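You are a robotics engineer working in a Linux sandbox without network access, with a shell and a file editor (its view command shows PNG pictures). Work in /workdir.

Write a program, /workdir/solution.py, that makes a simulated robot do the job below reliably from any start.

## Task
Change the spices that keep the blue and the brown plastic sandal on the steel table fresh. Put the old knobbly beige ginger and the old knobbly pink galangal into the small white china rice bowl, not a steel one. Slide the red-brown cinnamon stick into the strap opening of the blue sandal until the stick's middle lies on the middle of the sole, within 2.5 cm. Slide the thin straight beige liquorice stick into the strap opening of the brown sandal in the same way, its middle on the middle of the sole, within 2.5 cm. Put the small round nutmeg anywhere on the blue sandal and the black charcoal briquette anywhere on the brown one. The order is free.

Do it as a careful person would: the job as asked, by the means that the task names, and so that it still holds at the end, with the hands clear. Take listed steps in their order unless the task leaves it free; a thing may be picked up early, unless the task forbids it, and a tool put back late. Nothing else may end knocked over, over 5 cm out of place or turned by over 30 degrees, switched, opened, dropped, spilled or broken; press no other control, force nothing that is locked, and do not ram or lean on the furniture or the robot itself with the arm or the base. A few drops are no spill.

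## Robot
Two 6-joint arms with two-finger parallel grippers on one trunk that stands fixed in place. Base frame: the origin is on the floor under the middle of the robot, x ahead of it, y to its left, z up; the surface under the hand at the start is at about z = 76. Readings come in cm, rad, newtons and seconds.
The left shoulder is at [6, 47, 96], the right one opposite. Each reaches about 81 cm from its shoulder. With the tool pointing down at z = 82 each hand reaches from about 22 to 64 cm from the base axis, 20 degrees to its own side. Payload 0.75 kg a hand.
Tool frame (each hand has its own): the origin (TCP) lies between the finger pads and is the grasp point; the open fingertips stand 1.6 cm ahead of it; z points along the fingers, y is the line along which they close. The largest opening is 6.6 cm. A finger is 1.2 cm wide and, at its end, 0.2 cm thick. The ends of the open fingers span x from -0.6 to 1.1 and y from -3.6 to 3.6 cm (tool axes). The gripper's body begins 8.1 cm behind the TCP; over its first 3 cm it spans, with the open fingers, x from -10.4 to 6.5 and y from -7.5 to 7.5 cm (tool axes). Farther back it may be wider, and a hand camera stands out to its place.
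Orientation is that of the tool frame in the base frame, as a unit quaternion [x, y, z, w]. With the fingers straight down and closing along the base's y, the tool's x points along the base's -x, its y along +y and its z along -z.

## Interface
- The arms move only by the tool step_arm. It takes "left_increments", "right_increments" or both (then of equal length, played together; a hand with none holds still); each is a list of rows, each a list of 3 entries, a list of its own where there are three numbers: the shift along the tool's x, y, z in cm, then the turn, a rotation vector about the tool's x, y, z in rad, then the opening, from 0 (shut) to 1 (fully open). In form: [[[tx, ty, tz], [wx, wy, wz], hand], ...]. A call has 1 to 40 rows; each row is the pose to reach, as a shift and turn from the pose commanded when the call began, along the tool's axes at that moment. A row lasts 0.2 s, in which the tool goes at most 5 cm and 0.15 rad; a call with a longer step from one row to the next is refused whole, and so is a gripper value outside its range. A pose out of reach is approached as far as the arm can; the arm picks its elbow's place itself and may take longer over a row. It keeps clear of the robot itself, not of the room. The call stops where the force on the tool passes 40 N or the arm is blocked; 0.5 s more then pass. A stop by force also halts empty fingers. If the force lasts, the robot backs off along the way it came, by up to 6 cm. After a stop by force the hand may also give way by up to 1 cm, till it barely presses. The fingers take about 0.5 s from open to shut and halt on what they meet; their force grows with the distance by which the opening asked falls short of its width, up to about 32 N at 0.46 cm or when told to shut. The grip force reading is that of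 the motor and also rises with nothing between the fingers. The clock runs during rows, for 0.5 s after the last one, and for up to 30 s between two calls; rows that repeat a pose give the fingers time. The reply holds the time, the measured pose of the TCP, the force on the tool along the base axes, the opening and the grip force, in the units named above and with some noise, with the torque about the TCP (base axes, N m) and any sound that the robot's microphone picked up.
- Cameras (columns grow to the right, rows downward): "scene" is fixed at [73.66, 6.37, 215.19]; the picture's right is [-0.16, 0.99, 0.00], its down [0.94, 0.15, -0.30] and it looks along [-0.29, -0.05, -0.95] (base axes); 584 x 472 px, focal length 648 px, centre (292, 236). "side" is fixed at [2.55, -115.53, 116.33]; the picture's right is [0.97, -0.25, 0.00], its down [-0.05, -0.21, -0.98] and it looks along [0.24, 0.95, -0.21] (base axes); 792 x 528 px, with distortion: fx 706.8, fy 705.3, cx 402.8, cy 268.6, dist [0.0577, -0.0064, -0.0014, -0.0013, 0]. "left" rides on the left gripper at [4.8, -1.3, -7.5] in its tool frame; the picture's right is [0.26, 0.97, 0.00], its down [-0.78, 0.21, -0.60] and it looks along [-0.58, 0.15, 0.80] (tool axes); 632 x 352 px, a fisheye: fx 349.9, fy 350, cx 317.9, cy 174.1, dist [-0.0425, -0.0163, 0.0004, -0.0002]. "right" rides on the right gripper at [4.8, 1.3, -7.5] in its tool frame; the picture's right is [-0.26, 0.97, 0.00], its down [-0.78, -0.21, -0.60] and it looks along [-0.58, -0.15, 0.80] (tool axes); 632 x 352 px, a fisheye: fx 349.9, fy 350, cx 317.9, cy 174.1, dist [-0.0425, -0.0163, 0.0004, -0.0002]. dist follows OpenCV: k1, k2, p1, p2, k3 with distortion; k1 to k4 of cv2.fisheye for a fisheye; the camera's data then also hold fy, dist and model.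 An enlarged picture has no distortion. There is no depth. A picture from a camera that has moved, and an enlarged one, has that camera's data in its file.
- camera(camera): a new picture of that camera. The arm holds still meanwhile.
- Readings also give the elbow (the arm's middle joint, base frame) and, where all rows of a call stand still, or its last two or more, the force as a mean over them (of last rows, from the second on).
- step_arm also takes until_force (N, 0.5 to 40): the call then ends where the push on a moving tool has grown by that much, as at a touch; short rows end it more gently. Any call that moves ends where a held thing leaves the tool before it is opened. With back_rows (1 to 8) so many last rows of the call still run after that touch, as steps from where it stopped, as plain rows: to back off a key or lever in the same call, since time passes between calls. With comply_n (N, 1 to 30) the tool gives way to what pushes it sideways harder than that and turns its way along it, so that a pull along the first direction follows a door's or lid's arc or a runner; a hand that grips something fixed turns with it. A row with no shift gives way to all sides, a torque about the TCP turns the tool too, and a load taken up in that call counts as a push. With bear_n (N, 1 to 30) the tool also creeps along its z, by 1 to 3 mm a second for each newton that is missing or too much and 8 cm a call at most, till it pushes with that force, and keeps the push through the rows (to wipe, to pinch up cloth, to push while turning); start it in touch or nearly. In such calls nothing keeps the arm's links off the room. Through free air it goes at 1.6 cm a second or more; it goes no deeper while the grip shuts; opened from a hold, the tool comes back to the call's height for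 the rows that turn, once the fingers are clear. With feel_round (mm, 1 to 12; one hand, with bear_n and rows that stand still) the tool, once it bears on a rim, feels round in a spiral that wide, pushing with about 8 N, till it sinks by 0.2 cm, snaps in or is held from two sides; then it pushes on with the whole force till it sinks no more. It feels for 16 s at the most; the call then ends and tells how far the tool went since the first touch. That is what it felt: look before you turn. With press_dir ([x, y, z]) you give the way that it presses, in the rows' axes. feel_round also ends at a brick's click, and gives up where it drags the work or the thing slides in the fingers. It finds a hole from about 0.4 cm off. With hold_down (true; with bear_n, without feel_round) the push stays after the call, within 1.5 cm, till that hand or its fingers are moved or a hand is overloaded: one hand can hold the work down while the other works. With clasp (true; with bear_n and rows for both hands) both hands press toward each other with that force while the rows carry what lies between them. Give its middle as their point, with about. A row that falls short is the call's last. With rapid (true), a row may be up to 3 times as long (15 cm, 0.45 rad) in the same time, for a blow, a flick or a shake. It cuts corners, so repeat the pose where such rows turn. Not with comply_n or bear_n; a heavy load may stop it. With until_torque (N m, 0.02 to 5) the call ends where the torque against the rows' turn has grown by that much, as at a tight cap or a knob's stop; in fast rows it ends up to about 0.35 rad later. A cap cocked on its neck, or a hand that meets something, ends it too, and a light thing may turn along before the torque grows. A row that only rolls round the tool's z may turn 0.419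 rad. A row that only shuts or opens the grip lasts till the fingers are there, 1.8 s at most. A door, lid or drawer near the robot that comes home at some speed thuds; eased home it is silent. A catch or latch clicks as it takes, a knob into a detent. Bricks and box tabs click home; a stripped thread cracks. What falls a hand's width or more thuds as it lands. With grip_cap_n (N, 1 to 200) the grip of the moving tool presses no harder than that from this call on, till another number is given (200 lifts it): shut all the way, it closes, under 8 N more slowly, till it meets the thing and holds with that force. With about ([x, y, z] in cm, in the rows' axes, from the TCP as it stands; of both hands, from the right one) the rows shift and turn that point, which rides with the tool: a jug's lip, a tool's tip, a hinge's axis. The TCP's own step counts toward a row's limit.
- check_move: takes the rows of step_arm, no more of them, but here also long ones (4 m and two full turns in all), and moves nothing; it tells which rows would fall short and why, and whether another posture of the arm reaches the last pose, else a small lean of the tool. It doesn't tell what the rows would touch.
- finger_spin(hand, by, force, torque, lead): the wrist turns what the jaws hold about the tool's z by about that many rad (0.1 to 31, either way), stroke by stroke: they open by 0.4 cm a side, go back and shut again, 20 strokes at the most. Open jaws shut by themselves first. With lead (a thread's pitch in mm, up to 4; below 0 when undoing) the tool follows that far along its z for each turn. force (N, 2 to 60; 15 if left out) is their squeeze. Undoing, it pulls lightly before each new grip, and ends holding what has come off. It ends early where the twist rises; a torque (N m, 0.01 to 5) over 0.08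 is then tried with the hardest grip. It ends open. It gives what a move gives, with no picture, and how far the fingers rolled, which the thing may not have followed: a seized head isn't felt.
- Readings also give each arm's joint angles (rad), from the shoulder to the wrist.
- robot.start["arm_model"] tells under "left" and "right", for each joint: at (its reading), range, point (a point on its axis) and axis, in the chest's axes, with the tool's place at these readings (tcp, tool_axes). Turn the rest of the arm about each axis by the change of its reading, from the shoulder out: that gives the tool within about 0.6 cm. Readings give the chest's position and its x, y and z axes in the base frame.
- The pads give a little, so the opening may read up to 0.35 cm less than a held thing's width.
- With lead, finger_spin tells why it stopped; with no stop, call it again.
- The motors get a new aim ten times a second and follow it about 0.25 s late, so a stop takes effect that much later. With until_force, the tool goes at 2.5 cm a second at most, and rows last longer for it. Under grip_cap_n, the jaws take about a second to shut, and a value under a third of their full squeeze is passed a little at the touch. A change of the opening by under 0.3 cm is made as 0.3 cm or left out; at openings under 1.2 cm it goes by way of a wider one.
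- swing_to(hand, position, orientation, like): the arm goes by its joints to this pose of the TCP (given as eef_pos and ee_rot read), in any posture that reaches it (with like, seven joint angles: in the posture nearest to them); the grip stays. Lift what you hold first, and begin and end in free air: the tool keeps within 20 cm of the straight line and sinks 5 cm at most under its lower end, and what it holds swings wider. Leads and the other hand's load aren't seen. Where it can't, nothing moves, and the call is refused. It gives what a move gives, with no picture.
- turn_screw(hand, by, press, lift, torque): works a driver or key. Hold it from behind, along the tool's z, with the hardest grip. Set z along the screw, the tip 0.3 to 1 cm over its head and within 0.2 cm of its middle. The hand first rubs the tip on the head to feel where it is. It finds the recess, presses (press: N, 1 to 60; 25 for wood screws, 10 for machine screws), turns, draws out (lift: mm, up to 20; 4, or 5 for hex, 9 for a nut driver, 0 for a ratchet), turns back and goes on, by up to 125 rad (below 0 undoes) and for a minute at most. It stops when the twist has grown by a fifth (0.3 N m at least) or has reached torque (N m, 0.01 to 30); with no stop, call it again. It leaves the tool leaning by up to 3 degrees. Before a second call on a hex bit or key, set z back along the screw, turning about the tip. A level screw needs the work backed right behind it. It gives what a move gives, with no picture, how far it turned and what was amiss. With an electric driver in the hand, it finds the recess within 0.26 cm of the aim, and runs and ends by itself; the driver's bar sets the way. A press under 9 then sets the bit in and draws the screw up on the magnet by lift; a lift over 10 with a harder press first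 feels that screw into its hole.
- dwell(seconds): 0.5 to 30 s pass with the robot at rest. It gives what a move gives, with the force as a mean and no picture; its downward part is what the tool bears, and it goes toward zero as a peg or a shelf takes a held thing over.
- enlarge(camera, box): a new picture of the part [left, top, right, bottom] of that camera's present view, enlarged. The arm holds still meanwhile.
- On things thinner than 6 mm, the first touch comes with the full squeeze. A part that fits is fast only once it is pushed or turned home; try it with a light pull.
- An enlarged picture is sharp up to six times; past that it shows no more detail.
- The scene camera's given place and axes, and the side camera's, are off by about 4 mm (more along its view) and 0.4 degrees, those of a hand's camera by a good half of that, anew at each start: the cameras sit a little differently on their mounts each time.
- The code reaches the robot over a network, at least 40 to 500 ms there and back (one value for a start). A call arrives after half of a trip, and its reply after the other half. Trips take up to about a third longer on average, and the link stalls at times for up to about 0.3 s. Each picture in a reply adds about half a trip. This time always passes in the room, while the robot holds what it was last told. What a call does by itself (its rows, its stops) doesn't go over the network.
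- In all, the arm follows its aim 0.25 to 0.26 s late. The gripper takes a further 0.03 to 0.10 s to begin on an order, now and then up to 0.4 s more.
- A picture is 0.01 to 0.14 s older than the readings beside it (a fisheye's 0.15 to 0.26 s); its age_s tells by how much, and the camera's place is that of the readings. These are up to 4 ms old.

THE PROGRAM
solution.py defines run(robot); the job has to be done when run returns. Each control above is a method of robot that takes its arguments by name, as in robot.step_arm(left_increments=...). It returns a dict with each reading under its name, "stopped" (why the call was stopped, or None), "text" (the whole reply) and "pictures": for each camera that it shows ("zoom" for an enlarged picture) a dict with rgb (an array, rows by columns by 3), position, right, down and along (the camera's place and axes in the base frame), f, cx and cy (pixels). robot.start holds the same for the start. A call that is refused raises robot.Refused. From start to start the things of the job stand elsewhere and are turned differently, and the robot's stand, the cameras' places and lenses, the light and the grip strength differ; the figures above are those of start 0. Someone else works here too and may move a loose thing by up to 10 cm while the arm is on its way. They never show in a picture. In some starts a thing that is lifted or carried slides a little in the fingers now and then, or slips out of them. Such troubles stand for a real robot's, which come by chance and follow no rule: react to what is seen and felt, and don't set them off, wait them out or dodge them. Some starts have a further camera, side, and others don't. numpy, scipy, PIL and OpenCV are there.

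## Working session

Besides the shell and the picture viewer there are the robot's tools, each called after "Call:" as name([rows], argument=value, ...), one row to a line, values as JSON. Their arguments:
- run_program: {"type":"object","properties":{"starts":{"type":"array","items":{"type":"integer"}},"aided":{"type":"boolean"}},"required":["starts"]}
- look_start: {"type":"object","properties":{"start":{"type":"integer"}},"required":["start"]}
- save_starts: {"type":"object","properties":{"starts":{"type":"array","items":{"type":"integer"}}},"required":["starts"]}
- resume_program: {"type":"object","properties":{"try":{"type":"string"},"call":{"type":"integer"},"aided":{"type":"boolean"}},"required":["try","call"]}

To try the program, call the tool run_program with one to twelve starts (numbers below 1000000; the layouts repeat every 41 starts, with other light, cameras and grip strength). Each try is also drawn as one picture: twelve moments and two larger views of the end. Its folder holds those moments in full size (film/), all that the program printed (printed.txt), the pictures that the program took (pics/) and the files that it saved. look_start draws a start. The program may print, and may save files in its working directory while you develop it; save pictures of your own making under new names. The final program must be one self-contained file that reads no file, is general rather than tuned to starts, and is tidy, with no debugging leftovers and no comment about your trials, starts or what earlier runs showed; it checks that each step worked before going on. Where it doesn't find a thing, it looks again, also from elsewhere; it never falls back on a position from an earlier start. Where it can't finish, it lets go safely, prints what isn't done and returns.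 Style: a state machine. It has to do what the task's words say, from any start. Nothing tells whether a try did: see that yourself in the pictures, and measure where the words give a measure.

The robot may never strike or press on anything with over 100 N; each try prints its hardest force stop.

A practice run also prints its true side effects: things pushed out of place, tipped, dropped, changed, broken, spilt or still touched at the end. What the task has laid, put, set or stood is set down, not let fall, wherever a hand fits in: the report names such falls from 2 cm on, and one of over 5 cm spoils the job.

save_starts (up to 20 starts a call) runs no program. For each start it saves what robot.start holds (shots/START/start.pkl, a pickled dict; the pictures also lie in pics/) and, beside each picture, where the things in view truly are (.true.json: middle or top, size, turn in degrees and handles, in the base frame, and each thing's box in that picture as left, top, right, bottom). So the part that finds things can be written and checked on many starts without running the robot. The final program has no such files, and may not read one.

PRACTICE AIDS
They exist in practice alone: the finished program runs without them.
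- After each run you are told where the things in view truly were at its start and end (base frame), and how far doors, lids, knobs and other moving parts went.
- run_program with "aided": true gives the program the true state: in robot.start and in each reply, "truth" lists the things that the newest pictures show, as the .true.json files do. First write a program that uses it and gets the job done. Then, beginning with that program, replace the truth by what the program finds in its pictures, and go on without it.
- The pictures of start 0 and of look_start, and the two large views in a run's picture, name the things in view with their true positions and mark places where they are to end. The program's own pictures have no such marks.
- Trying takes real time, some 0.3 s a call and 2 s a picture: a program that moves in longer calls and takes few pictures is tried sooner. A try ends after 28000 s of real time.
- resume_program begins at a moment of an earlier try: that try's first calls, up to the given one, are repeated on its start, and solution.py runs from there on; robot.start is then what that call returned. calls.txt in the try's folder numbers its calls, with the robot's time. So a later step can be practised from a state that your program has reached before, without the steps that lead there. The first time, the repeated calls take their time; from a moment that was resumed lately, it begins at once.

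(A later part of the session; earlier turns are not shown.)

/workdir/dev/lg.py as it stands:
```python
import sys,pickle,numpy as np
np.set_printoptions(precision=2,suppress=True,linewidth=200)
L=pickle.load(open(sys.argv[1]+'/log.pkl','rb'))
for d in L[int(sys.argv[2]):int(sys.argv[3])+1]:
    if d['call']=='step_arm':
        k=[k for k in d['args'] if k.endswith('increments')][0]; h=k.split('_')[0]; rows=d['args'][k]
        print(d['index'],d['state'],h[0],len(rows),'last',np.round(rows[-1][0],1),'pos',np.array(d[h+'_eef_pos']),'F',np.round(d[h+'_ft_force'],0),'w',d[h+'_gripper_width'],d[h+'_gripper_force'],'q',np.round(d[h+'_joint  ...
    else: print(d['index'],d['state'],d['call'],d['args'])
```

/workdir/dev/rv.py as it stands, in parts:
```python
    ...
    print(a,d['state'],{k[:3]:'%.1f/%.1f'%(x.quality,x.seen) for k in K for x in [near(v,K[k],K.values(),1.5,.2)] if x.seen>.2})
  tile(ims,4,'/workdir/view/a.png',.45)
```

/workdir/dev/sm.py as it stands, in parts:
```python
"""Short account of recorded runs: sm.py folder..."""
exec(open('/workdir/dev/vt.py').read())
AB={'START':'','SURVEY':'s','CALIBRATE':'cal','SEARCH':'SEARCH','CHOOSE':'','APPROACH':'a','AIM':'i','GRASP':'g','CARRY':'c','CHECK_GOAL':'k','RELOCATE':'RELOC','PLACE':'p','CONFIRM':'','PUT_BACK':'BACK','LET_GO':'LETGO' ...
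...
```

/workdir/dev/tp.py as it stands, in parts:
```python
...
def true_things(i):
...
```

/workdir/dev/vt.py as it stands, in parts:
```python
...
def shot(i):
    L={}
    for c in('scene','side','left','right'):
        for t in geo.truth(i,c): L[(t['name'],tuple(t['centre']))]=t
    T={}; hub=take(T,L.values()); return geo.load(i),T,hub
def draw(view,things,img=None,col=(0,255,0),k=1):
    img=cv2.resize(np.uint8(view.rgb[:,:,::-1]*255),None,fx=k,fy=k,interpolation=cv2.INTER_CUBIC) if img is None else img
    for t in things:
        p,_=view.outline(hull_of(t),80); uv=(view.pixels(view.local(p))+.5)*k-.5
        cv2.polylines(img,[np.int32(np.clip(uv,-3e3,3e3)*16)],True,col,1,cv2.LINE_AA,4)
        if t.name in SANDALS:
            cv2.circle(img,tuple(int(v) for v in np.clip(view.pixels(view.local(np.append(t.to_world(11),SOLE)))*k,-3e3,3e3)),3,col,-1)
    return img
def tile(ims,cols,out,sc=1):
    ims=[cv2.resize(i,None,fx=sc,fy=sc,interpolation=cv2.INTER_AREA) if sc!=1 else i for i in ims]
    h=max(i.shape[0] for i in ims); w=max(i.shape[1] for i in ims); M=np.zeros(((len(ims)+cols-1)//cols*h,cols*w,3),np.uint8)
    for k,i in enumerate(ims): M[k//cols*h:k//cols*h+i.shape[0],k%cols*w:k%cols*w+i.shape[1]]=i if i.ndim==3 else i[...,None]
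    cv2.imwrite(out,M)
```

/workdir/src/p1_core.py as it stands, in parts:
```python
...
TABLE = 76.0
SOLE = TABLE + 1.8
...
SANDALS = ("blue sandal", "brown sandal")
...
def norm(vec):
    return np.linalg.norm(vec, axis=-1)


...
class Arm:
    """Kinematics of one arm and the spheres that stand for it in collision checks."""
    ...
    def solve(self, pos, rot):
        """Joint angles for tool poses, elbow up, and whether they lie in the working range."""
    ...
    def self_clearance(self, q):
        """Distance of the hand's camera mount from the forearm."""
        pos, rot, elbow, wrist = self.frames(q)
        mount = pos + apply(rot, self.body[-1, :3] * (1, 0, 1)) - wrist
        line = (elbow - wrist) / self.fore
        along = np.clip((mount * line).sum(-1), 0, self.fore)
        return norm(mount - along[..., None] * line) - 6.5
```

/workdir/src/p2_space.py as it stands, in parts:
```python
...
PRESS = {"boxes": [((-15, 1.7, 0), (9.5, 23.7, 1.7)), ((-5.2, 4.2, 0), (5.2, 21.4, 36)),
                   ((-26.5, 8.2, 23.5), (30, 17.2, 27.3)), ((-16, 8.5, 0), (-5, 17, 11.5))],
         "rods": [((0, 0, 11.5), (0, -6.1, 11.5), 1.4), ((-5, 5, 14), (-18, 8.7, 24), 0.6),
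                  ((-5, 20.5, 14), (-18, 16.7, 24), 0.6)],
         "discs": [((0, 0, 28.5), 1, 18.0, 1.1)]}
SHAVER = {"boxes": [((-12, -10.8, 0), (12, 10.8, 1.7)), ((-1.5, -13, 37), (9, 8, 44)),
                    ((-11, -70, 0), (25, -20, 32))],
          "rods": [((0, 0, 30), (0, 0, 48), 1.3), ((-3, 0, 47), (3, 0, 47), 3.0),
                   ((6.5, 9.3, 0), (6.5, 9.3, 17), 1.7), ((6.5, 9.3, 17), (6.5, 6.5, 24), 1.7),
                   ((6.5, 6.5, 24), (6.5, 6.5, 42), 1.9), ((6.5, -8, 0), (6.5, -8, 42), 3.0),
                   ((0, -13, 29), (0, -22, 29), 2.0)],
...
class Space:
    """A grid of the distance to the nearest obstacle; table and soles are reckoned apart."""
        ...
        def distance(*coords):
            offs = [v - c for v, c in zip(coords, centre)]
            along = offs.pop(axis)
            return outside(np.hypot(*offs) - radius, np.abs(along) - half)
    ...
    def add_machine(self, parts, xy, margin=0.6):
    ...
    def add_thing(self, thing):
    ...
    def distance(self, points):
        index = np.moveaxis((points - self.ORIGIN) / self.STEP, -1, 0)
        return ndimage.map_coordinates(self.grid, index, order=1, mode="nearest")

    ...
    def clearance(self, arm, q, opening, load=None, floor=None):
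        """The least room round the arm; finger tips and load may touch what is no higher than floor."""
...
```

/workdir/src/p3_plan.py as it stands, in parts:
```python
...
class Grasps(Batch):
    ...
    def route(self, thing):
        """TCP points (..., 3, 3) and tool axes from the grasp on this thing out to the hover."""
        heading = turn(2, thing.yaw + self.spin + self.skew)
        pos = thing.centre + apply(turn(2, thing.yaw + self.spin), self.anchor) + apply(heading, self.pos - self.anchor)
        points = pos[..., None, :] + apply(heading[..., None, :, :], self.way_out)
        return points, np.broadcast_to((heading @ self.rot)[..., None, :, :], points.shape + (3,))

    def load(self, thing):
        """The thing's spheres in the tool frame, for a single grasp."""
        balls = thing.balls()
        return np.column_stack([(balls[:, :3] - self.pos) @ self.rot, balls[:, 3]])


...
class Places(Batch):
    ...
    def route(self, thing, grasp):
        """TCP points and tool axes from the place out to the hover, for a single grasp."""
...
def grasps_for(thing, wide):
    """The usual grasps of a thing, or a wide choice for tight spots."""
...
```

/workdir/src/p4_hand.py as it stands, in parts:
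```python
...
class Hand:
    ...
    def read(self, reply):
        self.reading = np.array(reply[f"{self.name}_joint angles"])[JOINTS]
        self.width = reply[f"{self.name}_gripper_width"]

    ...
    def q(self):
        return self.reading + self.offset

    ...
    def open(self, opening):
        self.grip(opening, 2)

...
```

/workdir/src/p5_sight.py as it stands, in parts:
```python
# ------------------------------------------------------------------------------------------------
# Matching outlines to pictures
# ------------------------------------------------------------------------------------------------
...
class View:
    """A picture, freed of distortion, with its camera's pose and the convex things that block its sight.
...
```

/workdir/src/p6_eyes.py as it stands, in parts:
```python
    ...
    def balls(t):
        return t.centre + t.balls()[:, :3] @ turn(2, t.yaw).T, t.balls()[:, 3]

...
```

View /workdir/runs/011_start16/film.png

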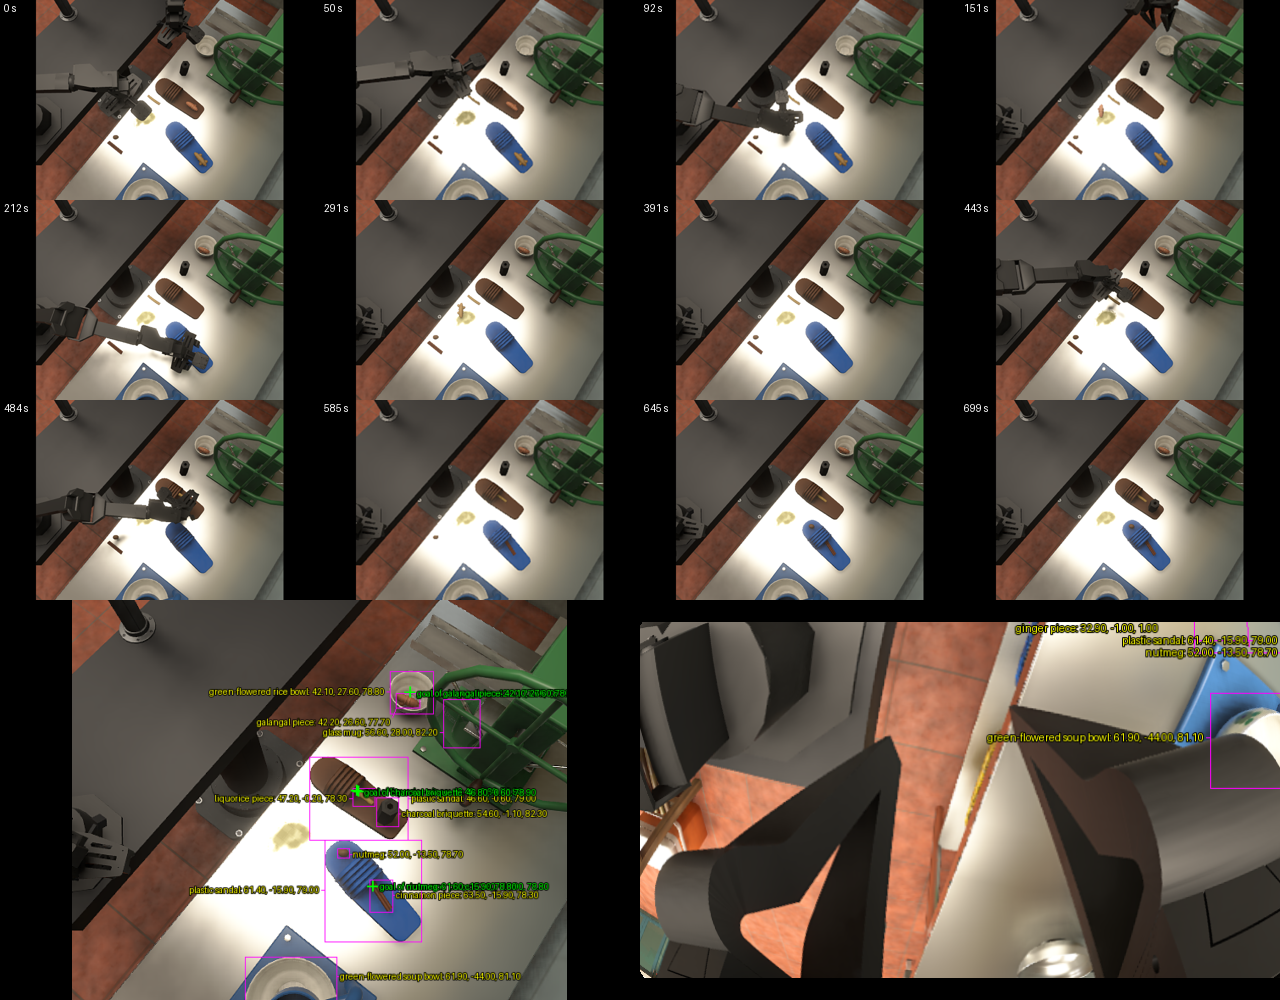

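```bash
cd /workdir; cat > /tmp/t2.py <<'E'
exec(open('/workdir/dev/vt.py').read())
ims=[]
for i in (6,9,12,14):
    s,T,hub=shot(i); print(i,'hub',hub,{n[:3]:(round(t.x,1),round(t.y,1),int(np.degrees(t.yaw))) for n,t in T.items()})
    v=View(s['pictures']['scene']); im=draw(v,[T[n] for n in SANDALS]); cv2.putText(im,str(i),(5,25),0,1,(0,0,255),2); ims.append(im)
tile(ims,2,'/workdir/view/a.png',1)
E
python /tmp/t2.py; python dev/hard.py
```

```text
6 hub [61.4 30.3] {'gin': (54.7, -11.5, -131), 'bow': (36.1, 39.1, -137), 'gal': (65.8, 15.1, 4), 'cin': (32.9, -12.6, -180), 'liq': (33.3, 1.1, 180), 'nut': (34.9, -5.9, -71), 'cha': (37.3, 19.1, -161), 'blu': (59.5, -6.0, 49), 'bro': (58.6, 14.3, -176)}
9 hub [61.4 15.3] {'gin': (47.3, -22.3, -171), 'bow': (34.0, 18.3, 168), 'gal': (64.0, 2.3, 3), 'cin': (36.2, -32.4, -180), 'liq': (31.1, -11.5, 180), 'nut': (30.7, -18.1, 73), 'cha': (54.6, 11.6, -41), 'blu': (54.4, -21.2, 9), 'bro': (56.8, 1.6, -177)}
12 hub [61.4 30.3] {'gin': (50.3, -6.3, -178), 'bow': (36.7, 28.5, -68), 'gal': (67.4, 15.9, 14), 'cin': (40.7, -22.5, -180), 'liq': (30.5, 4.9, 180), 'nut': (35.7, -6.1, 0), 'cha': (49.7, 28.3, 100), 'blu': (57.6, -6.1, 2), 'bro': (60.5, 13.8, -166)}
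14 hub [61.4 30.3] {'gin': (66.9, -12.1, -10), 'bow': (34.3, 27.8, 114), 'gal': (57.6, 10.5, -168), 'cin': (38.2, -4.6, -180), 'liq': (32.1, 7.5, -180), 'nut': (42.9, -10.7, 170), 'cha': (39.1, 15.0, -113), 'blu': (59.8, -10.8, 170), 'bro': (64.6, 12.4, 12)}
5 gal [58.8  25.4  78.95] hub [61.4 30.3] axis 106.0
    left m8 r8: -2.5(t10 a112) | m30 r8: -1.2(t29 a67) | m45 r8: 0.8(t40 a67) | m90 r8: 1.4(t45 a37) | m15 r16: -1.6(t35 a75) | m30 r16: -0.1(t45 a59) | m10 r36: -0.3(t35 a14) | m25 r36: 0.7(t55 a45) | m10 r55: 1.1(t50 a14) | m25 r55: 1.1(t50 a14)
    right out of reach
9 gal [64.    2.3  78.95] hub [61.4 15.3] axis 3.0
    left m30 r8: -1.5(t55 a-22) | m45 r8: -1.5(t55 a-22) | m90 r8: -1.5(t55 a-22) | m15 r16: -2.5(t55 a-14) | m30 r16: -1.5(t55 a-22) | m10 r36: -1.9(t55 a-14) | m25 r36: -1.9(t55 a-14) | m10 r55: -1.9(t55 a-14) | m25 r55: -1.8(t55 a-14)
    right out of reach
12 gal [67.4  15.9  78.95] hub [61.4 30.3] axis 14.0
    left m8 r8: -1.0(t40 a7) | m30 r8: -0.9(t40 a7) | m45 r8: -0.5(t29 a-14) | m90 r8: -0.5(t29 a-14) | m15 r16: -0.5(t40 a7) | m30 r16: -0.5(t40 a7) | m10 r36: 0.2(t50 a-7) | m25 r36: 0.7(t40 a7) | m10 r55: 0.2(t50 a-7) | m25 r55: 0.7(t40 a7)
    right out of reach
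14 gin [ 66.9  -12.1   78.85] hub [61.4 30.3] axis -10.0
    left out of reach
    right m8 r8: -0.8(t40 a0) | m30 r8: -0.8(t40 a0) | m45 r8: -0.8(t40 a0) | m90 r8: -0.8(t40 a0) | m15 r16: -0.3(t40 a0) | m30 r16: -0.3(t40 a0) | m10 r36: -0.3(t40 a0) | m25 r36: -0.3(t40 a0) | m10 r55: -0.3(t40 a0) | m25 r55: -0.3(t40 a0)
5 stick [60.22 21.58 78.3 ] hub [61.4 30.3] axis -74.0
    left m8 r8: -1.6(t10 a52) | m30 r8: 0.0(t14 a59) | m45 r8: 0.1(t20 a59) | m90 r8: 1.1(t50 a7) | m15 r16: 0.2(t25 a59) | m30 r16: 0.5(t20 a45) | m10 r36: 0.7(t35 a29) | m25 r36: 1.0(t40 a37) | m10 r55: 1.3(t40 a22) | m25 r55: 1.3(t40 a22)
    right out of reach
6 stick [61.79 14.52 78.3 ] hub [61.4 30.3] axis -176.0
    left m8 r8: 0.5(t20 a14) | m30 r8: 0.5(t20 a14) | m45 r8: 0.5(t20 a14) | m90 r8: 0.5(t20 a14) | m15 r16: 0.5(t20 a14) | m30 r16: 0.5(t20 a14) | m10 r36: 0.5(t20 a14) | m25 r36: 0.5(t20 a14) | m10 r55: 0.5(t20 a14) | m25 r55: 0.5(t20 a14)
    right out of reach
9 stick [60.    1.77 78.3 ] hub [61.4 15.3] axis -177.0
    left m8 r8: -1.4(t40 a-7) | m30 r8: -1.0(t40 a-14) | m45 r8: -1.0(t40 a-14) | m90 r8: -1.0(t40 a-14) | m15 r16: -1.0(t35 a-14) | m30 r16: -1.0(t35 a-14) | m10 r36: -1.0(t35 a-14) | m25 r36: -1.0(t35 a-14) | m10 r55: -1.0(t35 a-14) | m25 r55: -1.0(t35 a-14)
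    right m8 r8: -2.2(t55 a14) | m30 r8: -1.3(t45 a22) | m45 r8: -1.1(t40 a45) | m90 r8: -1.1(t40 a45) | m15 r16: -1.1(t45 a29) | m30 r16: -0.7(t40 a45) | m10 r36: -0.4(t45 a52) | m25 r36: 0.3(t45 a59) | m10 r55: 0.3(t50 a67) | m25 r55: 0.5(t50 a67)
12 stick [63.6  14.57 78.3 ] hub [61.4 30.3] axis -166.0
    left m8 r8: 0.0(t25 a7) | m30 r8: 0.0(t25 a7) | m45 r8: 0.0(t25 a7) | m90 r8: 0.0(t25 a7) | m15 r16: 0.0(t25 a7) | m30 r16: 0.1(t20 a-14) | m10 r36: 0.0(t25 a7) | m25 r36: 0.1(t20 a-14) | m10 r55: 0.0(t25 a7) | m25 r55: 0.1(t20 a-14)
    right out of reach
14 stick [ 62.95 -11.36  78.3 ] hub [61.4 30.3] axis 170.0
    left out of reach
    right m8 r8: 0.2(t25 a7) | m30 r8: 0.2(t25 a7) | m45 r8: 0.2(t25 a7) | m90 r8: 0.2(t25 a7) | m15 r16: 0.2(t25 a7) | m30 r16: 0.2(t25 a7) | m10 r36: 0.2(t25 a7) | m25 r36: 0.2(t25 a7) | m10 r55: 0.2(t25 a7) | m25 r55: 0.2(t25 a7)
20 cha2 [62.9  8.8 83.1] hub [66.4 15.3] axis 0.0
    left m8 r8: 1.5(t70 a14) | m30 r8: 1.5(t70 a14) | m45 r8: 1.5(t70 a14) | m90 r8: 1.5(t70 a14) | m15 r16: 1.5(t70 a14) | m30 r16: 1.5(t70 a14) | m10 r36: 1.5(t70 a14) | m25 r36: 1.5(t70 a14) | m10 r55: 1.5(t70 a14) | m25 r55: 1.5(t70 a14)
    right out of reach
20 cha0 [62.9  8.8 80.5] hub [66.4 15.3] axis 0.0
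    left m8 r8: 1.3(t65 a7) | m30 r8: 1.3(t65 a7) | m45 r8: 1.3(t65 a7) | m90 r8: 1.3(t65 a7) | m15 r16: 1.3(t65 a7) | m30 r16: 1.3(t65 a7) | m10 r36: 1.3(t65 a7) | m25 r36: 1.3(t65 a7) | m10 r55: 1.3(t65 a7) | m25 r55: 1.3(t65 a7)
    right out of reach
22 cha2 [58.7 28.9 83.1] hub [61.4 30.3] axis 0.0
    left m8 r8: 0.6(t80 a29) | m30 r8: 0.6(t80 a29) | m45 r8: 0.6(t80 a29) | m90 r8: 0.6(t80 a29) | m15 r16: 0.6(t80 a29) | m30 r16: 0.6(t80 a29) | m10 r36: 0.6(t80 a29) | m25 r36: 0.6(t80 a29) | m10 r55: 0.6(t80 a29) | m25 r55: 0.6(t80 a29)
    right out of reach
22 cha0 [58.7 28.9 80.5] hub [61.4 30.3] axis 0.0
    left m8 r8: 0.3(t59 a45) | m30 r8: 0.3(t59 a45) | m45 r8: 0.3(t59 a45) | m90 r8: 0.3(t59 a45) | m15 r16: 0.5(t70 a14) | m30 r16: 0.5(t70 a14) | m10 r36: 0.3(t59 a45) | m25 r36: 0.5(t70 a14) | m10 r55: 0.3(t59 a45) | m25 r55: 0.5(t70 a14)
    right out of reach
```

View /workdir/view/a.png

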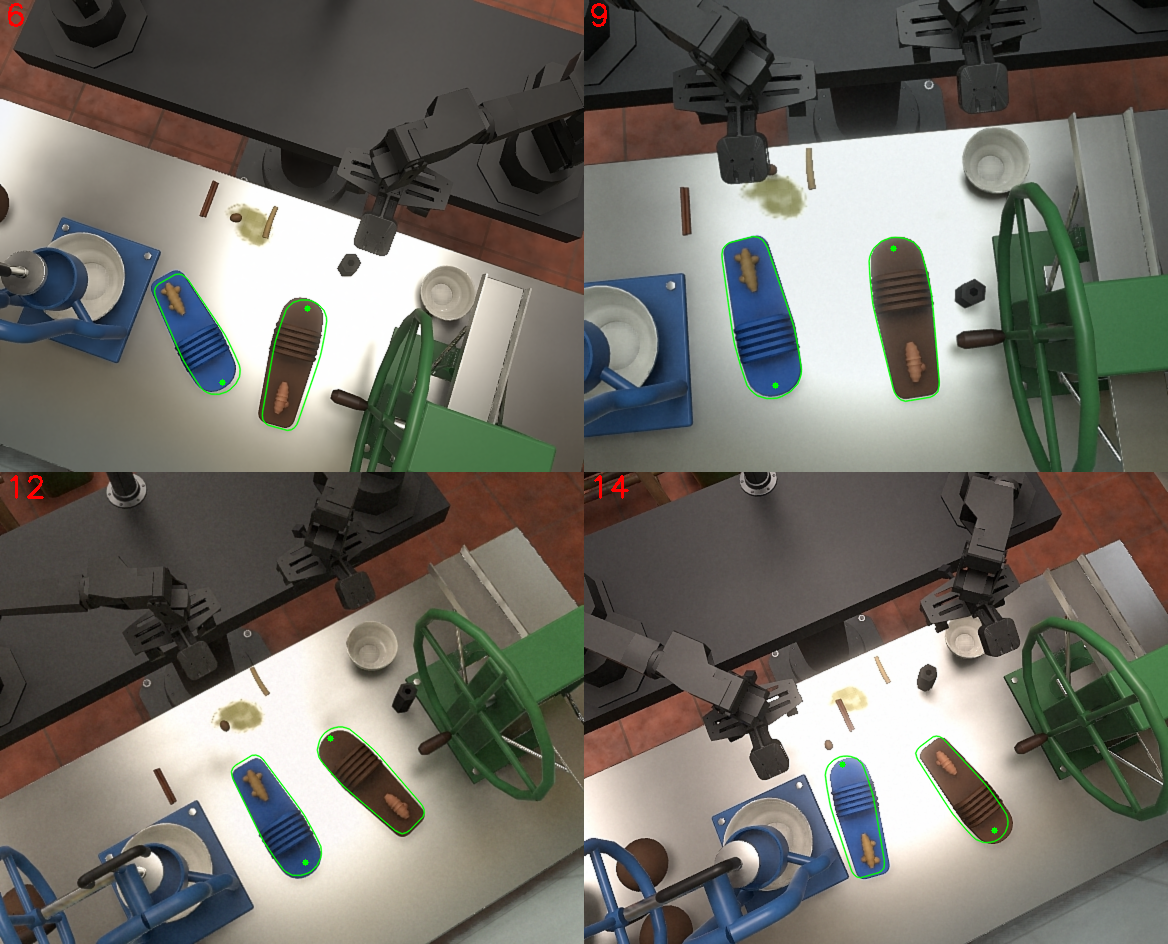

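```bash
cd /workdir; cat > dev/lim.py <<'E'
import sys; sys.path.insert(0,'/workdir/dev')
from tp import *
def parts(T,hub,skip):
    P={}
    for k,items in PRESS.items():
        for j,it in enumerate(items):
            sp=Space(); sp.add_machine({k:[it]},hub); P['press %s%d'%(k,j)]=sp
    sp=Space(); sp.add_machine(SHAVER,hub+(-3,-59.3)); P['shaver']=sp
    for m,t in T.items():
        if m not in skip: sp=Space(); sp.add_thing(t); P[m]=sp
    return P
def explain(arm,q,opening,P,load=None):
    pts,r=arm.balls(q[None],opening,load); o=[]
    for k,sp in P.items():
        d=sp.distance(pts)[0]-r; j=np.argmin(d)
        if d[j]<1.5: o.append('%s %.1f@%d/%d'%(k,d[j],j,len(r)))
    d=pts[0,12:,2]-TABLE-r[12:]; 
    return ', '.join(o)+' table %.1f self %.1f'%(d.min(),arm.self_clearance(q[None])[0])+' q '+str(q.round(2))
if __name__=='__main__':
  for i,n,skip in((9,'galangal',[]),(9,'galangal',['charcoal']),(12,'galangal',[]),(6,'galangal',[]),(5,'galangal',[]),(14,'ginger',[])):
    s=load(i); arms=[Arm(h,s) for h in('left','right')]; T,hub=true_things(i); skip=skip+[n]
    sp=Space(); sp.add_machine(PRESS,hub); sp.add_machine(SHAVER,hub+(-3,-59.3))
    for m,t in T.items():
        if m not in skip: sp.add_thing(t)
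    P=parts(T,hub,skip); G=grasps_for(T[n],True)
    for arm in arms:
        pts,rots=G.route(T[n]); q,ok=arm.solve(pts,rots)
        idx=np.flatnonzero(ok[:,0])
        if not len(idx): print(i,n,arm.name,'no reach'); continue
        room=sp.clearance(arm,q[idx,0],G.opening[idx],None,SOLE); k=idx[np.argmax(room)]
        print(i,n,skip,arm.name,len(idx),'room %.1f'%room.max(),'tilt %.0f skew %.0f along %.1f ok %s'%(np.degrees(np.arccos(-rots[k,0,2,2])),np.degrees(G.skew[k]),G.anchor[k,0],ok[k]),explain(arm,q[k,0],G.opening[k],P))
  a=arms[0]; print(a.shoulder,a.upper,a.fore,a.hand,a.kink,a.low,a.high)
E
python dev/lim.py
```

```text
9 galangal ['galangal'] left 952 room -1.4 tilt 53 skew -26 along 0.5 ok [ True  True  True] press boxes2 -1.1@51/56, press rods0 -1.4@34/56, press discs0 -1.3@48/56, charcoal -1.2@28/56, brown sandal -1.4@44/56 table 0.3 self 5.7 q [ 0.74  1.12  0.89 -0.87  0.34 -2.08]
9 galangal ['galangal'] right 27 room -1.2 tilt 55 skew 15 along 1.8 ok [ True  True False] brown sandal -1.2@44/56 table 0.7 self 5.7 q [ 0.77  1.18  0.77 -0.68  0.32 -1.99]
9 galangal ['charcoal', 'galangal'] left 952 room -0.9 tilt 48 skew -2 along 1.6 ok [ True  True  True] press boxes2 0.4@52/56, press rods0 0.3@40/56, press discs0 0.1@48/56, brown sandal -0.9@45/56 table 2.6 self 5.7 q [ 0.78  1.15  0.76 -0.73  0.6  -1.75]
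9 galangal ['charcoal', 'galangal'] right 27 room -1.2 tilt 55 skew 15 along 1.8 ok [ True  True False] brown sandal -1.2@44/56 table 0.7 self 5.7 q [ 0.77  1.18  0.77 -0.68  0.32 -1.99]
12 galangal ['galangal'] left 3527 room 0.4 tilt 29 skew 25 along -1.5 ok [ True  True  True] press rods0 0.4@33/56, brown sandal 0.4@22/56 table 3.9 self 5.7 q [ 0.58  1.18  0.53 -0.38  1.07  1.44]
12 galangal right no reach
6 galangal ['galangal'] left 4996 room 1.1 tilt 31 skew -7 along -1.6 ok [ True  True  True] press rods0 1.3@39/56, brown sandal 1.1@40/56 table 3.9 self 5.7 q [ 0.63  1.17  0.56 -0.46  1.1   0.67]
6 galangal right no reach
5 galangal ['galangal'] left 14280 room 0.6 tilt 40 skew -47 along 0.0 ok [ True  True  True] press rods0 0.7@21/56, press discs0 0.9@44/56, brown sandal 0.6@23/56 table 3.6 self 5.7 q [ 0.62  1.03  0.92 -0.72  1.33  1.88]
5 galangal right no reach
14 ginger left no reach
14 ginger ['ginger'] right 2247 room 0.5 tilt 34 skew -1 along -1.9 ok [ True  True  True] shaver 0.5@21/56, blue sandal 0.5@40/56 table 3.8 self 5.7 q [ 0.65  1.19  0.55 -0.46  0.97  1.04]
[ 6.   47.   96.02] 30.58608016729178 30.001283305885433 19.971622367749696 0.19603033235122416 [-3.02 -1.79  0.5  -3.02  0.25 -3.02] [3.02 1.19 3.08 3.02 2.17 3.02]
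```

```bash
cd /workdir; cat > dev/inhand.py <<'E'
"""How far held things shift in the fingers between lift and hover."""
import sys,pickle,glob,numpy as np
from scipy.spatial.transform import Rotation as R
NM={'ginger':'ginger piece','galangal':'galangal piece','cinnamon':'cinnamon piece','liquorice':'liquorice piece','nutmeg':'nutmeg','charcoal':'charcoal briquette'}
for f in sys.argv[1:]:
    try: L=pickle.load(open(f+'/log.pkl','rb'))
    except Exception: continue
    o=''; ref=None
    for d in L[1:]:
        if d['call']!='step_arm' or not d.get('name') or not d.get('truth'): continue
        h=[k for k in d['args'] if k.endswith('increments')][0].split('_')[0]
        if d['stopped'] and 'left the tool' in d['stopped']: o+=' [%d %s SLIP]'%(d['index'],d['name'][:3]); ref=None; continue
        t=[t for t in d['truth'] if t['name']==NM[d['name']]]
        if not t: continue
        t=t[0]; rel=(np.array(t['centre'])-d[h+'_eef_pos'])@R.from_quat(d[h+'_ee_rot']).as_matrix()
        if d['state']=='GRASP': ref=(rel,t.get('tilt'),d[h+'_gripper_width'])
        elif d['state']=='CARRY' and ref is not None:
            if np.linalg.norm(rel-ref[0])>0.7: o+=' [%d %s %s w%.1f>%.1f]'%(d['index'],d['name'][:3],(rel-ref[0]).round(1),ref[2],d[h+'_gripper_width'])
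    print(f[5:],o)
E
python dev/inhand.py runs/00[4568]_* runs/01[01]_*; python dev/lg.py runs/011_start16 207 221
```

```text
207 CARRY r 26 last [-29.4  14.6   5.6] pos [ 69.26 -19.28  84.18] F [-13.  -3.   3.] w 1.36 8.7 q [0.3  1.05 0.74 0.58 0.84 0.41] 
208 CARRY r 7 last [-0.7  3.3 -2.4] pos [ 69.48 -18.79  85.07] F [33.  8. -5.] w 1.36 9.1 q [0.3  1.04 0.73 0.6  0.83 0.4 ] 
209 CHECK_GOAL camera {'camera': 'right'}
210 CHECK_GOAL camera {'camera': 'scene'}
211 PLACE r 24 last [ 4.3 -3.1  2.4] pos [ 66.06 -18.03  80.69] F [26.  6. -7.] w 1.36 9.2 q [0.32 0.98 1.01 0.75 0.67 0.18] 
212 PLACE r 3 last [ 0.4 -0.9  0.7] pos [ 65.94 -17.86  80.58] F [15.  4. -5.] w 1.36 8.6 q [0.32 0.98 1.02 0.77 0.66 0.17] 
213 PLACE r 6 last [ 0.5 -1.8  1.5] pos [ 65.95 -17.97  79.99] F [-20.  -6.   5.] w 1.36 8.9 q [0.32 0.99 1.02 0.76 0.66 0.17] 
214 PLACE r 2 last [ 0.1 -0.1  0.2] pos [ 65.91 -17.92  79.76] F [-15.  -6.   6.] w 1.36 8.9 q [0.32 1.   1.01 0.77 0.66 0.17] 
215 PLACE r 3 last [ 0.3 -0.6  0.3] pos [ 65.89 -17.89  79.52] F [4. 1. 5.] w 1.36 9.5 q [0.32 1.   1.02 0.78 0.65 0.15] 
216 PLACE r 3 last [-0.4  0.  -0.1] pos [ 65.88 -17.89  79.41] F [-18.  -5.   6.] w 1.36 8.8 q [0.32 1.   1.02 0.78 0.65 0.15] 
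217 PLACE r 2 last [0.2 0.1 0.3] pos [ 65.95 -17.89  79.33] F [-19.  -8.   7.] w 1.36 9.5 q [0.32 1.   1.02 0.78 0.65 0.15] 
218 PLACE r 4 last [-0.4  0.9 -1. ] pos [ 65.94 -17.83  79.41] F [7. 3. 0.] w 1.36 9.0 q [0.32 1.   1.01 0.78 0.65 0.16] 
219 PLACE r 2 last [0. 0. 0.] pos [ 65.98 -17.67  79.78] F [7. 2. 1.] w 2.82 0.0 q [0.33 1.   1.01 0.78 0.65 0.16] 
220 PLACE r 29 last [-5.2  5.3 -4.9] pos [ 69.68 -18.75  85.08] F [16.  4. -7.] w 2.86 0.0 q [0.29 1.08 0.65 0.6  0.89 0.39] 
221 CONFIRM camera {'camera': 'right'}Traceback (most recent call last):
  File "/workdir/dev/inhand.py", line 10, in <module>
    if d['call']!='step_arm' or not d.get('name') or not d.get('truth'): continue
       ~^^^^^^^^
KeyError: 'call'
```

```bash
cd /workdir; python dev/inhand.py runs/00[568]_* runs/01[01]_*; python - <<'E'
import pickle,numpy as np
L=pickle.load(open('runs/011_start16/log.pkl','rb'))
for d in L[195:222]:
    print(d['index'],d['state'],[(t['name'][:4],t['centre'],t['yaw'],t.get('tilt')) for t in d.get('truth') or [] if t['name'].startswith('cinn') or 'sandal' in t['name'] and t['centre'][1]<-8], np.round(d['offsets']['right'][6:],1), {k:round(float(v),2) for k,v in d['things']['blue sandal'].items() if k in('x','y','yaw')}) if d['index'] in(203,204,205,206,208,210,211,213,218,219,220) else 0
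E
```

```text
005_start0  [53 gin [-0.2 -0.9 -0. ] w2.2>2.2] [54 gin [-0.2 -0.8 -0.1] w2.2>2.2] [107 liq [ 0.4 -0.6  0.2] w1.3>1.3] [108 liq [ 0.6 -0.1  0.6] w1.3>1.3] [109 liq [ 0.6 -0.1  0.6] w1.3>1.3] [137 cin [-0.  -0.7  0.3] w1.4>1.4] [184 cha [ 0.  -0.5 -0.5] w3.7>3.7]
005_start1  [101 cin [ 0.  -0.6  0.5] w1.4>1.4]
005_start2  [28 gal [-0.2  0.8  0. ] w2.4>2.4] [123 nut [ 0.5  1.  -0.2] w1.8>1.8]
005_start3  [109 liq [ 0.2  0.6 -0.4] w1.2>1.2] [111 liq [ 0.2  0.6 -0.4] w1.2>1.2] [112 liq [ 0.2  0.6 -0.4] w1.2>1.2]
006_start10  [83 gin [0.3 0.9 0.1] w2.3>2.3] [84 gin [0.3 0.9 0.1] w2.3>2.3] [134 liq [-0.1  0.7  0.6] w1.3>1.3] [135 liq [-0.5  0.7  0.8] w1.3>1.3] [136 liq [-0.9  0.6  0.9] w1.3>1.3] [281 cha [0.5 0.4 0.2] w3.4>3.4]
006_start13  [30 gal SLIP] [77 gal [-0.8 -0.3  0.2] w2.2>2.2] [78 gal [-0.7 -0.3  0.1] w2.2>2.2] [135 liq [-0.7  0.4 -0.1] w1.3>1.3] [136 liq [-0.8  0.4 -0.1] w1.3>1.3] [137 liq [-0.7  0.4 -0.2] w1.3>1.3] [138 liq [-0.7  0.5 -0.1] w1.3>1.3]
006_start20 
006_start3  [152 gin [ 0.6  0.5 -0.1] w2.5>2.4] [178 liq [ 0.2  0.6 -0.4] w1.2>1.2] [179 liq [ 0.2  0.5 -0.4] w1.2>1.2] [180 liq [ 0.3  0.5 -0.5] w1.2>1.2] [181 liq [ 0.2  0.6 -0.5] w1.2>1.2]
006_start4  [160 nut [-0.2  0.7  0.2] w1.8>1.8]
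006_start5  [114 liq [-2.  -0.5 -1.3] w1.3>1.3] [139 liq [-1.4  0.  -0.3] w1.1>1.1] [140 liq [-1.5 -0.  -0.3] w1.1>1.1] [141 liq [-1.5 -0.  -0.3] w1.1>1.1] [167 liq [-1.3 -0.2  0. ] w0.8>0.8] [195 liq [-0.6 -0.2 -0.6] w1.2>1.2] [196 liq [-0.6 -0.1 -0.6] w1.2>1.2]
006_start7  [194 nut [0.5 0.8 0.1] w1.8>1.8] [195 nut [0.5 0.8 0. ] w1.8>1.8]
006_start8  [24 gal [-0.2  0.7 -0.2] w2.6>2.6] [25 gal [-0.2  0.7 -0.2] w2.6>2.6] [50 gin [ 0.5 -0.3 -0.5] w2.3>2.3] [51 gin [ 0.5 -0.3 -0.4] w2.3>2.3] [78 liq [ 0.2  0.7 -0.2] w1.2>1.2] [79 liq [ 0.2  0.7 -0.2] w1.2>1.2] [204 cha [-0.9 -0.1  0.2] w3.7>3.7] [205 cha [-0.8 -0.1  0.1] w3.7>3.7]
008_start10  [99 gin [0.3 0.9 0.1] w2.5>2.5]
008_start20 
008_start22  [61 gin [-0.3 -0.7  0.2] w2.3>2.3] [62 gin [-0.2 -0.7  0.2] w2.3>2.3] [90 liq [ 0.2 -1.  -0.3] w1.2>1.2]
010_start0  [29 gal [-0.6 -0.5  0.2] w2.4>2.4] [34 gal [-0.5 -0.6  0.2] w2.4>2.4] [56 gin SLIP] [127 liq [ 0.5 -0.7  0.4] w1.3>1.2] [128 liq [0.9 0.3 1.1] w1.3>1.2] [158 cin [-0.1 -0.6  0.3] w1.4>1.4] [217 nut [-0.1 -0.8  0.1] w2.1>2.1] [218 nut [-0.1 -0.9  0.2] w2.1>2.1]
010_start1 
010_start2  [30 gal [-0.1  0.8  0.1] w2.6>2.6] [35 gal [-0.1  0.8  0. ] w2.6>2.6] [138 nut [-0.5 -0.7 -0.2] w1.9>1.9] [139 nut [-0.4 -0.8 -0.2] w1.9>1.9]
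010_start4 
011_start11  [128 nut [-0.4 -0.5  0.1] w2.4>2.4]
011_start15 
011_start16  [30 gal [-0.1 -0.9  0.7] w2.4>2.4] [86 gin [ 0.1 -0.6  0.8] w2.1>2.1] [130 gin SLIP] [171 liq [-0.7 -0.5  0.1] w1.2>1.2] [172 liq [-0.4 -1.1  0.2] w1.2>1.2] [177 liq [-0.3 -1.   0.2] w1.2>1.2] [234 nut [-0.3 -0.7 -0.5] w2.0>2.0] [235 nut [-0.3 -0.7 -0.6] w2.0>2.0]
011_start17  [73 liq [-0.7 -0.8  0.5] w1.1>1.0]
011_start3  [124 liq [-0.4 -0.5 -0.5] w1.2>1.2] [125 liq [-0.3 -0.5 -0.5] w1.2>1.2]
011_start5  [87 liq [-1.5  0.4 -0.6] w1.2>1.2]
203 GRASP [('cinn', [37.7, -35.6, 76.5], -180.0, 0), ('plas', [62.9, -15.8, 79.0], 168.0, 0)] [-0.1 -0.2 -0.1] {'x': 63.41, 'y': -16.38, 'yaw': 2.92}
204 GRASP [('cinn', [37.7, -35.6, 76.5], -180.0, 0), ('plas', [62.9, -15.8, 79.0], 168.0, 0)] [-0.1 -0.2 -0.1] {'x': 63.41, 'y': -16.38, 'yaw': 2.92}
205 GRASP [('cinn', [37.7, -35.9, 76.5], 180.0, 0), ('plas', [62.9, -15.8, 79.0], 168.0, 0)] [-0.1 -0.2 -0.1] {'x': 63.41, 'y': -16.38, 'yaw': 2.92}
206 GRASP [('cinn', [37.0, -35.7, 82.6], -180.0, 0), ('plas', [62.9, -15.8, 79.0], 168.0, 0)] [-0.1 -0.2 -0.1] {'x': 63.41, 'y': -16.38, 'yaw': 2.92}
208 CARRY [('cinn', [67.1, -16.9, 84.5], 158.0, 33), ('plas', [62.9, -15.8, 79.0], 168.0, 0)] [-0.1 -0.2 -0.1] {'x': 63.41, 'y': -16.38, 'yaw': 2.92}
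210 CHECK_GOAL [('cinn', [67.1, -16.9, 84.5], 158.0, 33), ('plas', [62.9, -15.8, 79.0], 168.0, 0)] [-0.1 -0.2 -0. ] {'x': 63.41, 'y': -16.38, 'yaw': 2.92}
211 PLACE [('cinn', [63.6, -16.2, 80.0], 160.0, 32), ('plas', [61.5, -15.6, 79.0], 169.0, 0)] [-0.1 -0.2 -0. ] {'x': 63.29, 'y': -16.38, 'yaw': 2.96}
213 PLACE [('cinn', [63.5, -16.2, 79.3], 160.0, 32), ('plas', [61.5, -15.6, 79.0], 169.0, 0)] [-0.1 -0.2 -0. ] {'x': 63.29, 'y': -16.38, 'yaw': 2.96}
218 PLACE [('cinn', [63.5, -16.1, 78.7], 160.0, 33), ('plas', [61.5, -15.6, 79.0], 169.0, 0)] [-0.1 -0.2 -0. ] {'x': 63.29, 'y': -16.38, 'yaw': 2.96}
219 PLACE [('cinn', [63.5, -15.9, 78.1], 160.0, 0), ('plas', [61.4, -15.8, 78.9], 169.0, 0)] [-0.1 -0.2 -0. ] {'x': 63.29, 'y': -16.38, 'yaw': 2.96}
220 PLACE [('cinn', [63.5, -15.9, 78.3], 160.0, 0), ('plas', [61.4, -15.8, 79.0], 169.0, 0)] [-0.1 -0.2 -0. ] {'x': 63.29, 'y': -16.38, 'yaw': 2.96}
```

```bash
cd /workdir; cat dev/st.py; ls shots | wc -l; ls shots | tr '\n' ' '; head -c 1500 dev/fake.py; cp -r src /tmp/src_011
```

```text
import sys,pickle
exec(open('/workdir/src/p1_core.py').read())
np.set_printoptions(precision=2,suppress=True,linewidth=200)
for f in sys.argv[1:]:
  L=pickle.load(open(f+'/log.pkl','rb'))
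  for i,d in enumerate(L):
    if d.get('stopped') and '40 N' in d['stopped']:
        k=[k for k in d['args'] if k.endswith('increments')][0]; h=k.split('_')[0]; a=Arm(h,L[0]); rows=d['args'][k]
        n=int(d['stopped'].split('row ')[1].split()[0]); c0=d['before'][h][0]; p0,R0=a.pose(c0)
        c=np.array([c0]+[a.solve(p0+R0@r[0],R0@Rotation.from_rotvec(r[1]).as_matrix())[0] for r in rows]); q=np.array(d[h+'_joint angles'])[JOINTS]
        prev=[e for e in L[:i] if h+'_joint angles' in e][-1]
        print(i,d['state'],d['name'][:3],'row',n,'/',len(rows),'b %.2f'%(q[2]-.196),'z',d[h+'_eef_pos'][2],'prevstop' if prev.get('stopped') else '','sh',np.degrees(c[max(n-3,0):n+1,1]-q[1]).round(1),'el',np.degrees(c[max(n-3,0):n+1,2]-q[2]).round(1))
31
0 1 10 11 12 13 14 15 16 17 18 19 2 20 21 22 23 24 25 26 27 28 29 3 30 4 5 6 7 8 9 """A kinematic stand-in for the robot with a crude renderer, to catch plain coding errors.
usage: fake.py start [move=name:dx:dy@state#count] [slip=name] [hide=name]"""
import sys,os,pickle,json
sys.path.insert(0,'/workdir/dev'); sys.path.insert(0,'/workdir')
import numpy as np, geo, cv2, solution as S
from solution import *
from scipy.spatial.transform import Rotation as R
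import vt
COL={'blue sandal':(40,80,150),'brown sandal':(110,75,55),'ginger':(190,150,85),'liquorice':(190,160,95),'galangal':(190,120,90),'cinnamon':(140,70,40),'nutmeg':(130,100,70),'charcoal':(40,40,40),'bowl':(225,220,205)}
OPT=dict(a.split('=') for a in sys.argv[2:])
class Fake:
    class Refused(Exception): pass
    def __init__(s,i):
        s.start,T,s.hub=vt.shot(i); s.T={n:Thing(**vars(t)) for n,t in T.items()}; s.r={k:v for k,v in s.start.items() if k!='pictures'}
        s.arm={h:S.Arm(h,s.start) for h in('left','right')}; s.q={h:geo.qof(s.start,h) for h in s.arm}
        s.cmd={h:s.arm[h].pose(s.q[h]) for h in s.arm}; s.held={h:None for h in s.arm}; s.t=0; s.mount={}; s.n=0
        for h in s.arm:
            p=s.start['pictures'][h]; pos,rot=s.arm[h].pose(s.q[h]); s.mount[h]=((p['position']-pos)@rot,rot.T@np.column_stack([p['right'],p['down'],p['along']]))
    def render(s,cam,box=None):
        p=dict(s.start['pictures'][cam]); p.pop('model',None)
        if box: k=3; p.update(f=p['f']*k,cx=(p['cx']-box[0])*k,cy=(p['cy']-box[1])*k)
        if cam!='scene':
            pos,rot=s.arm[cam].pose
```

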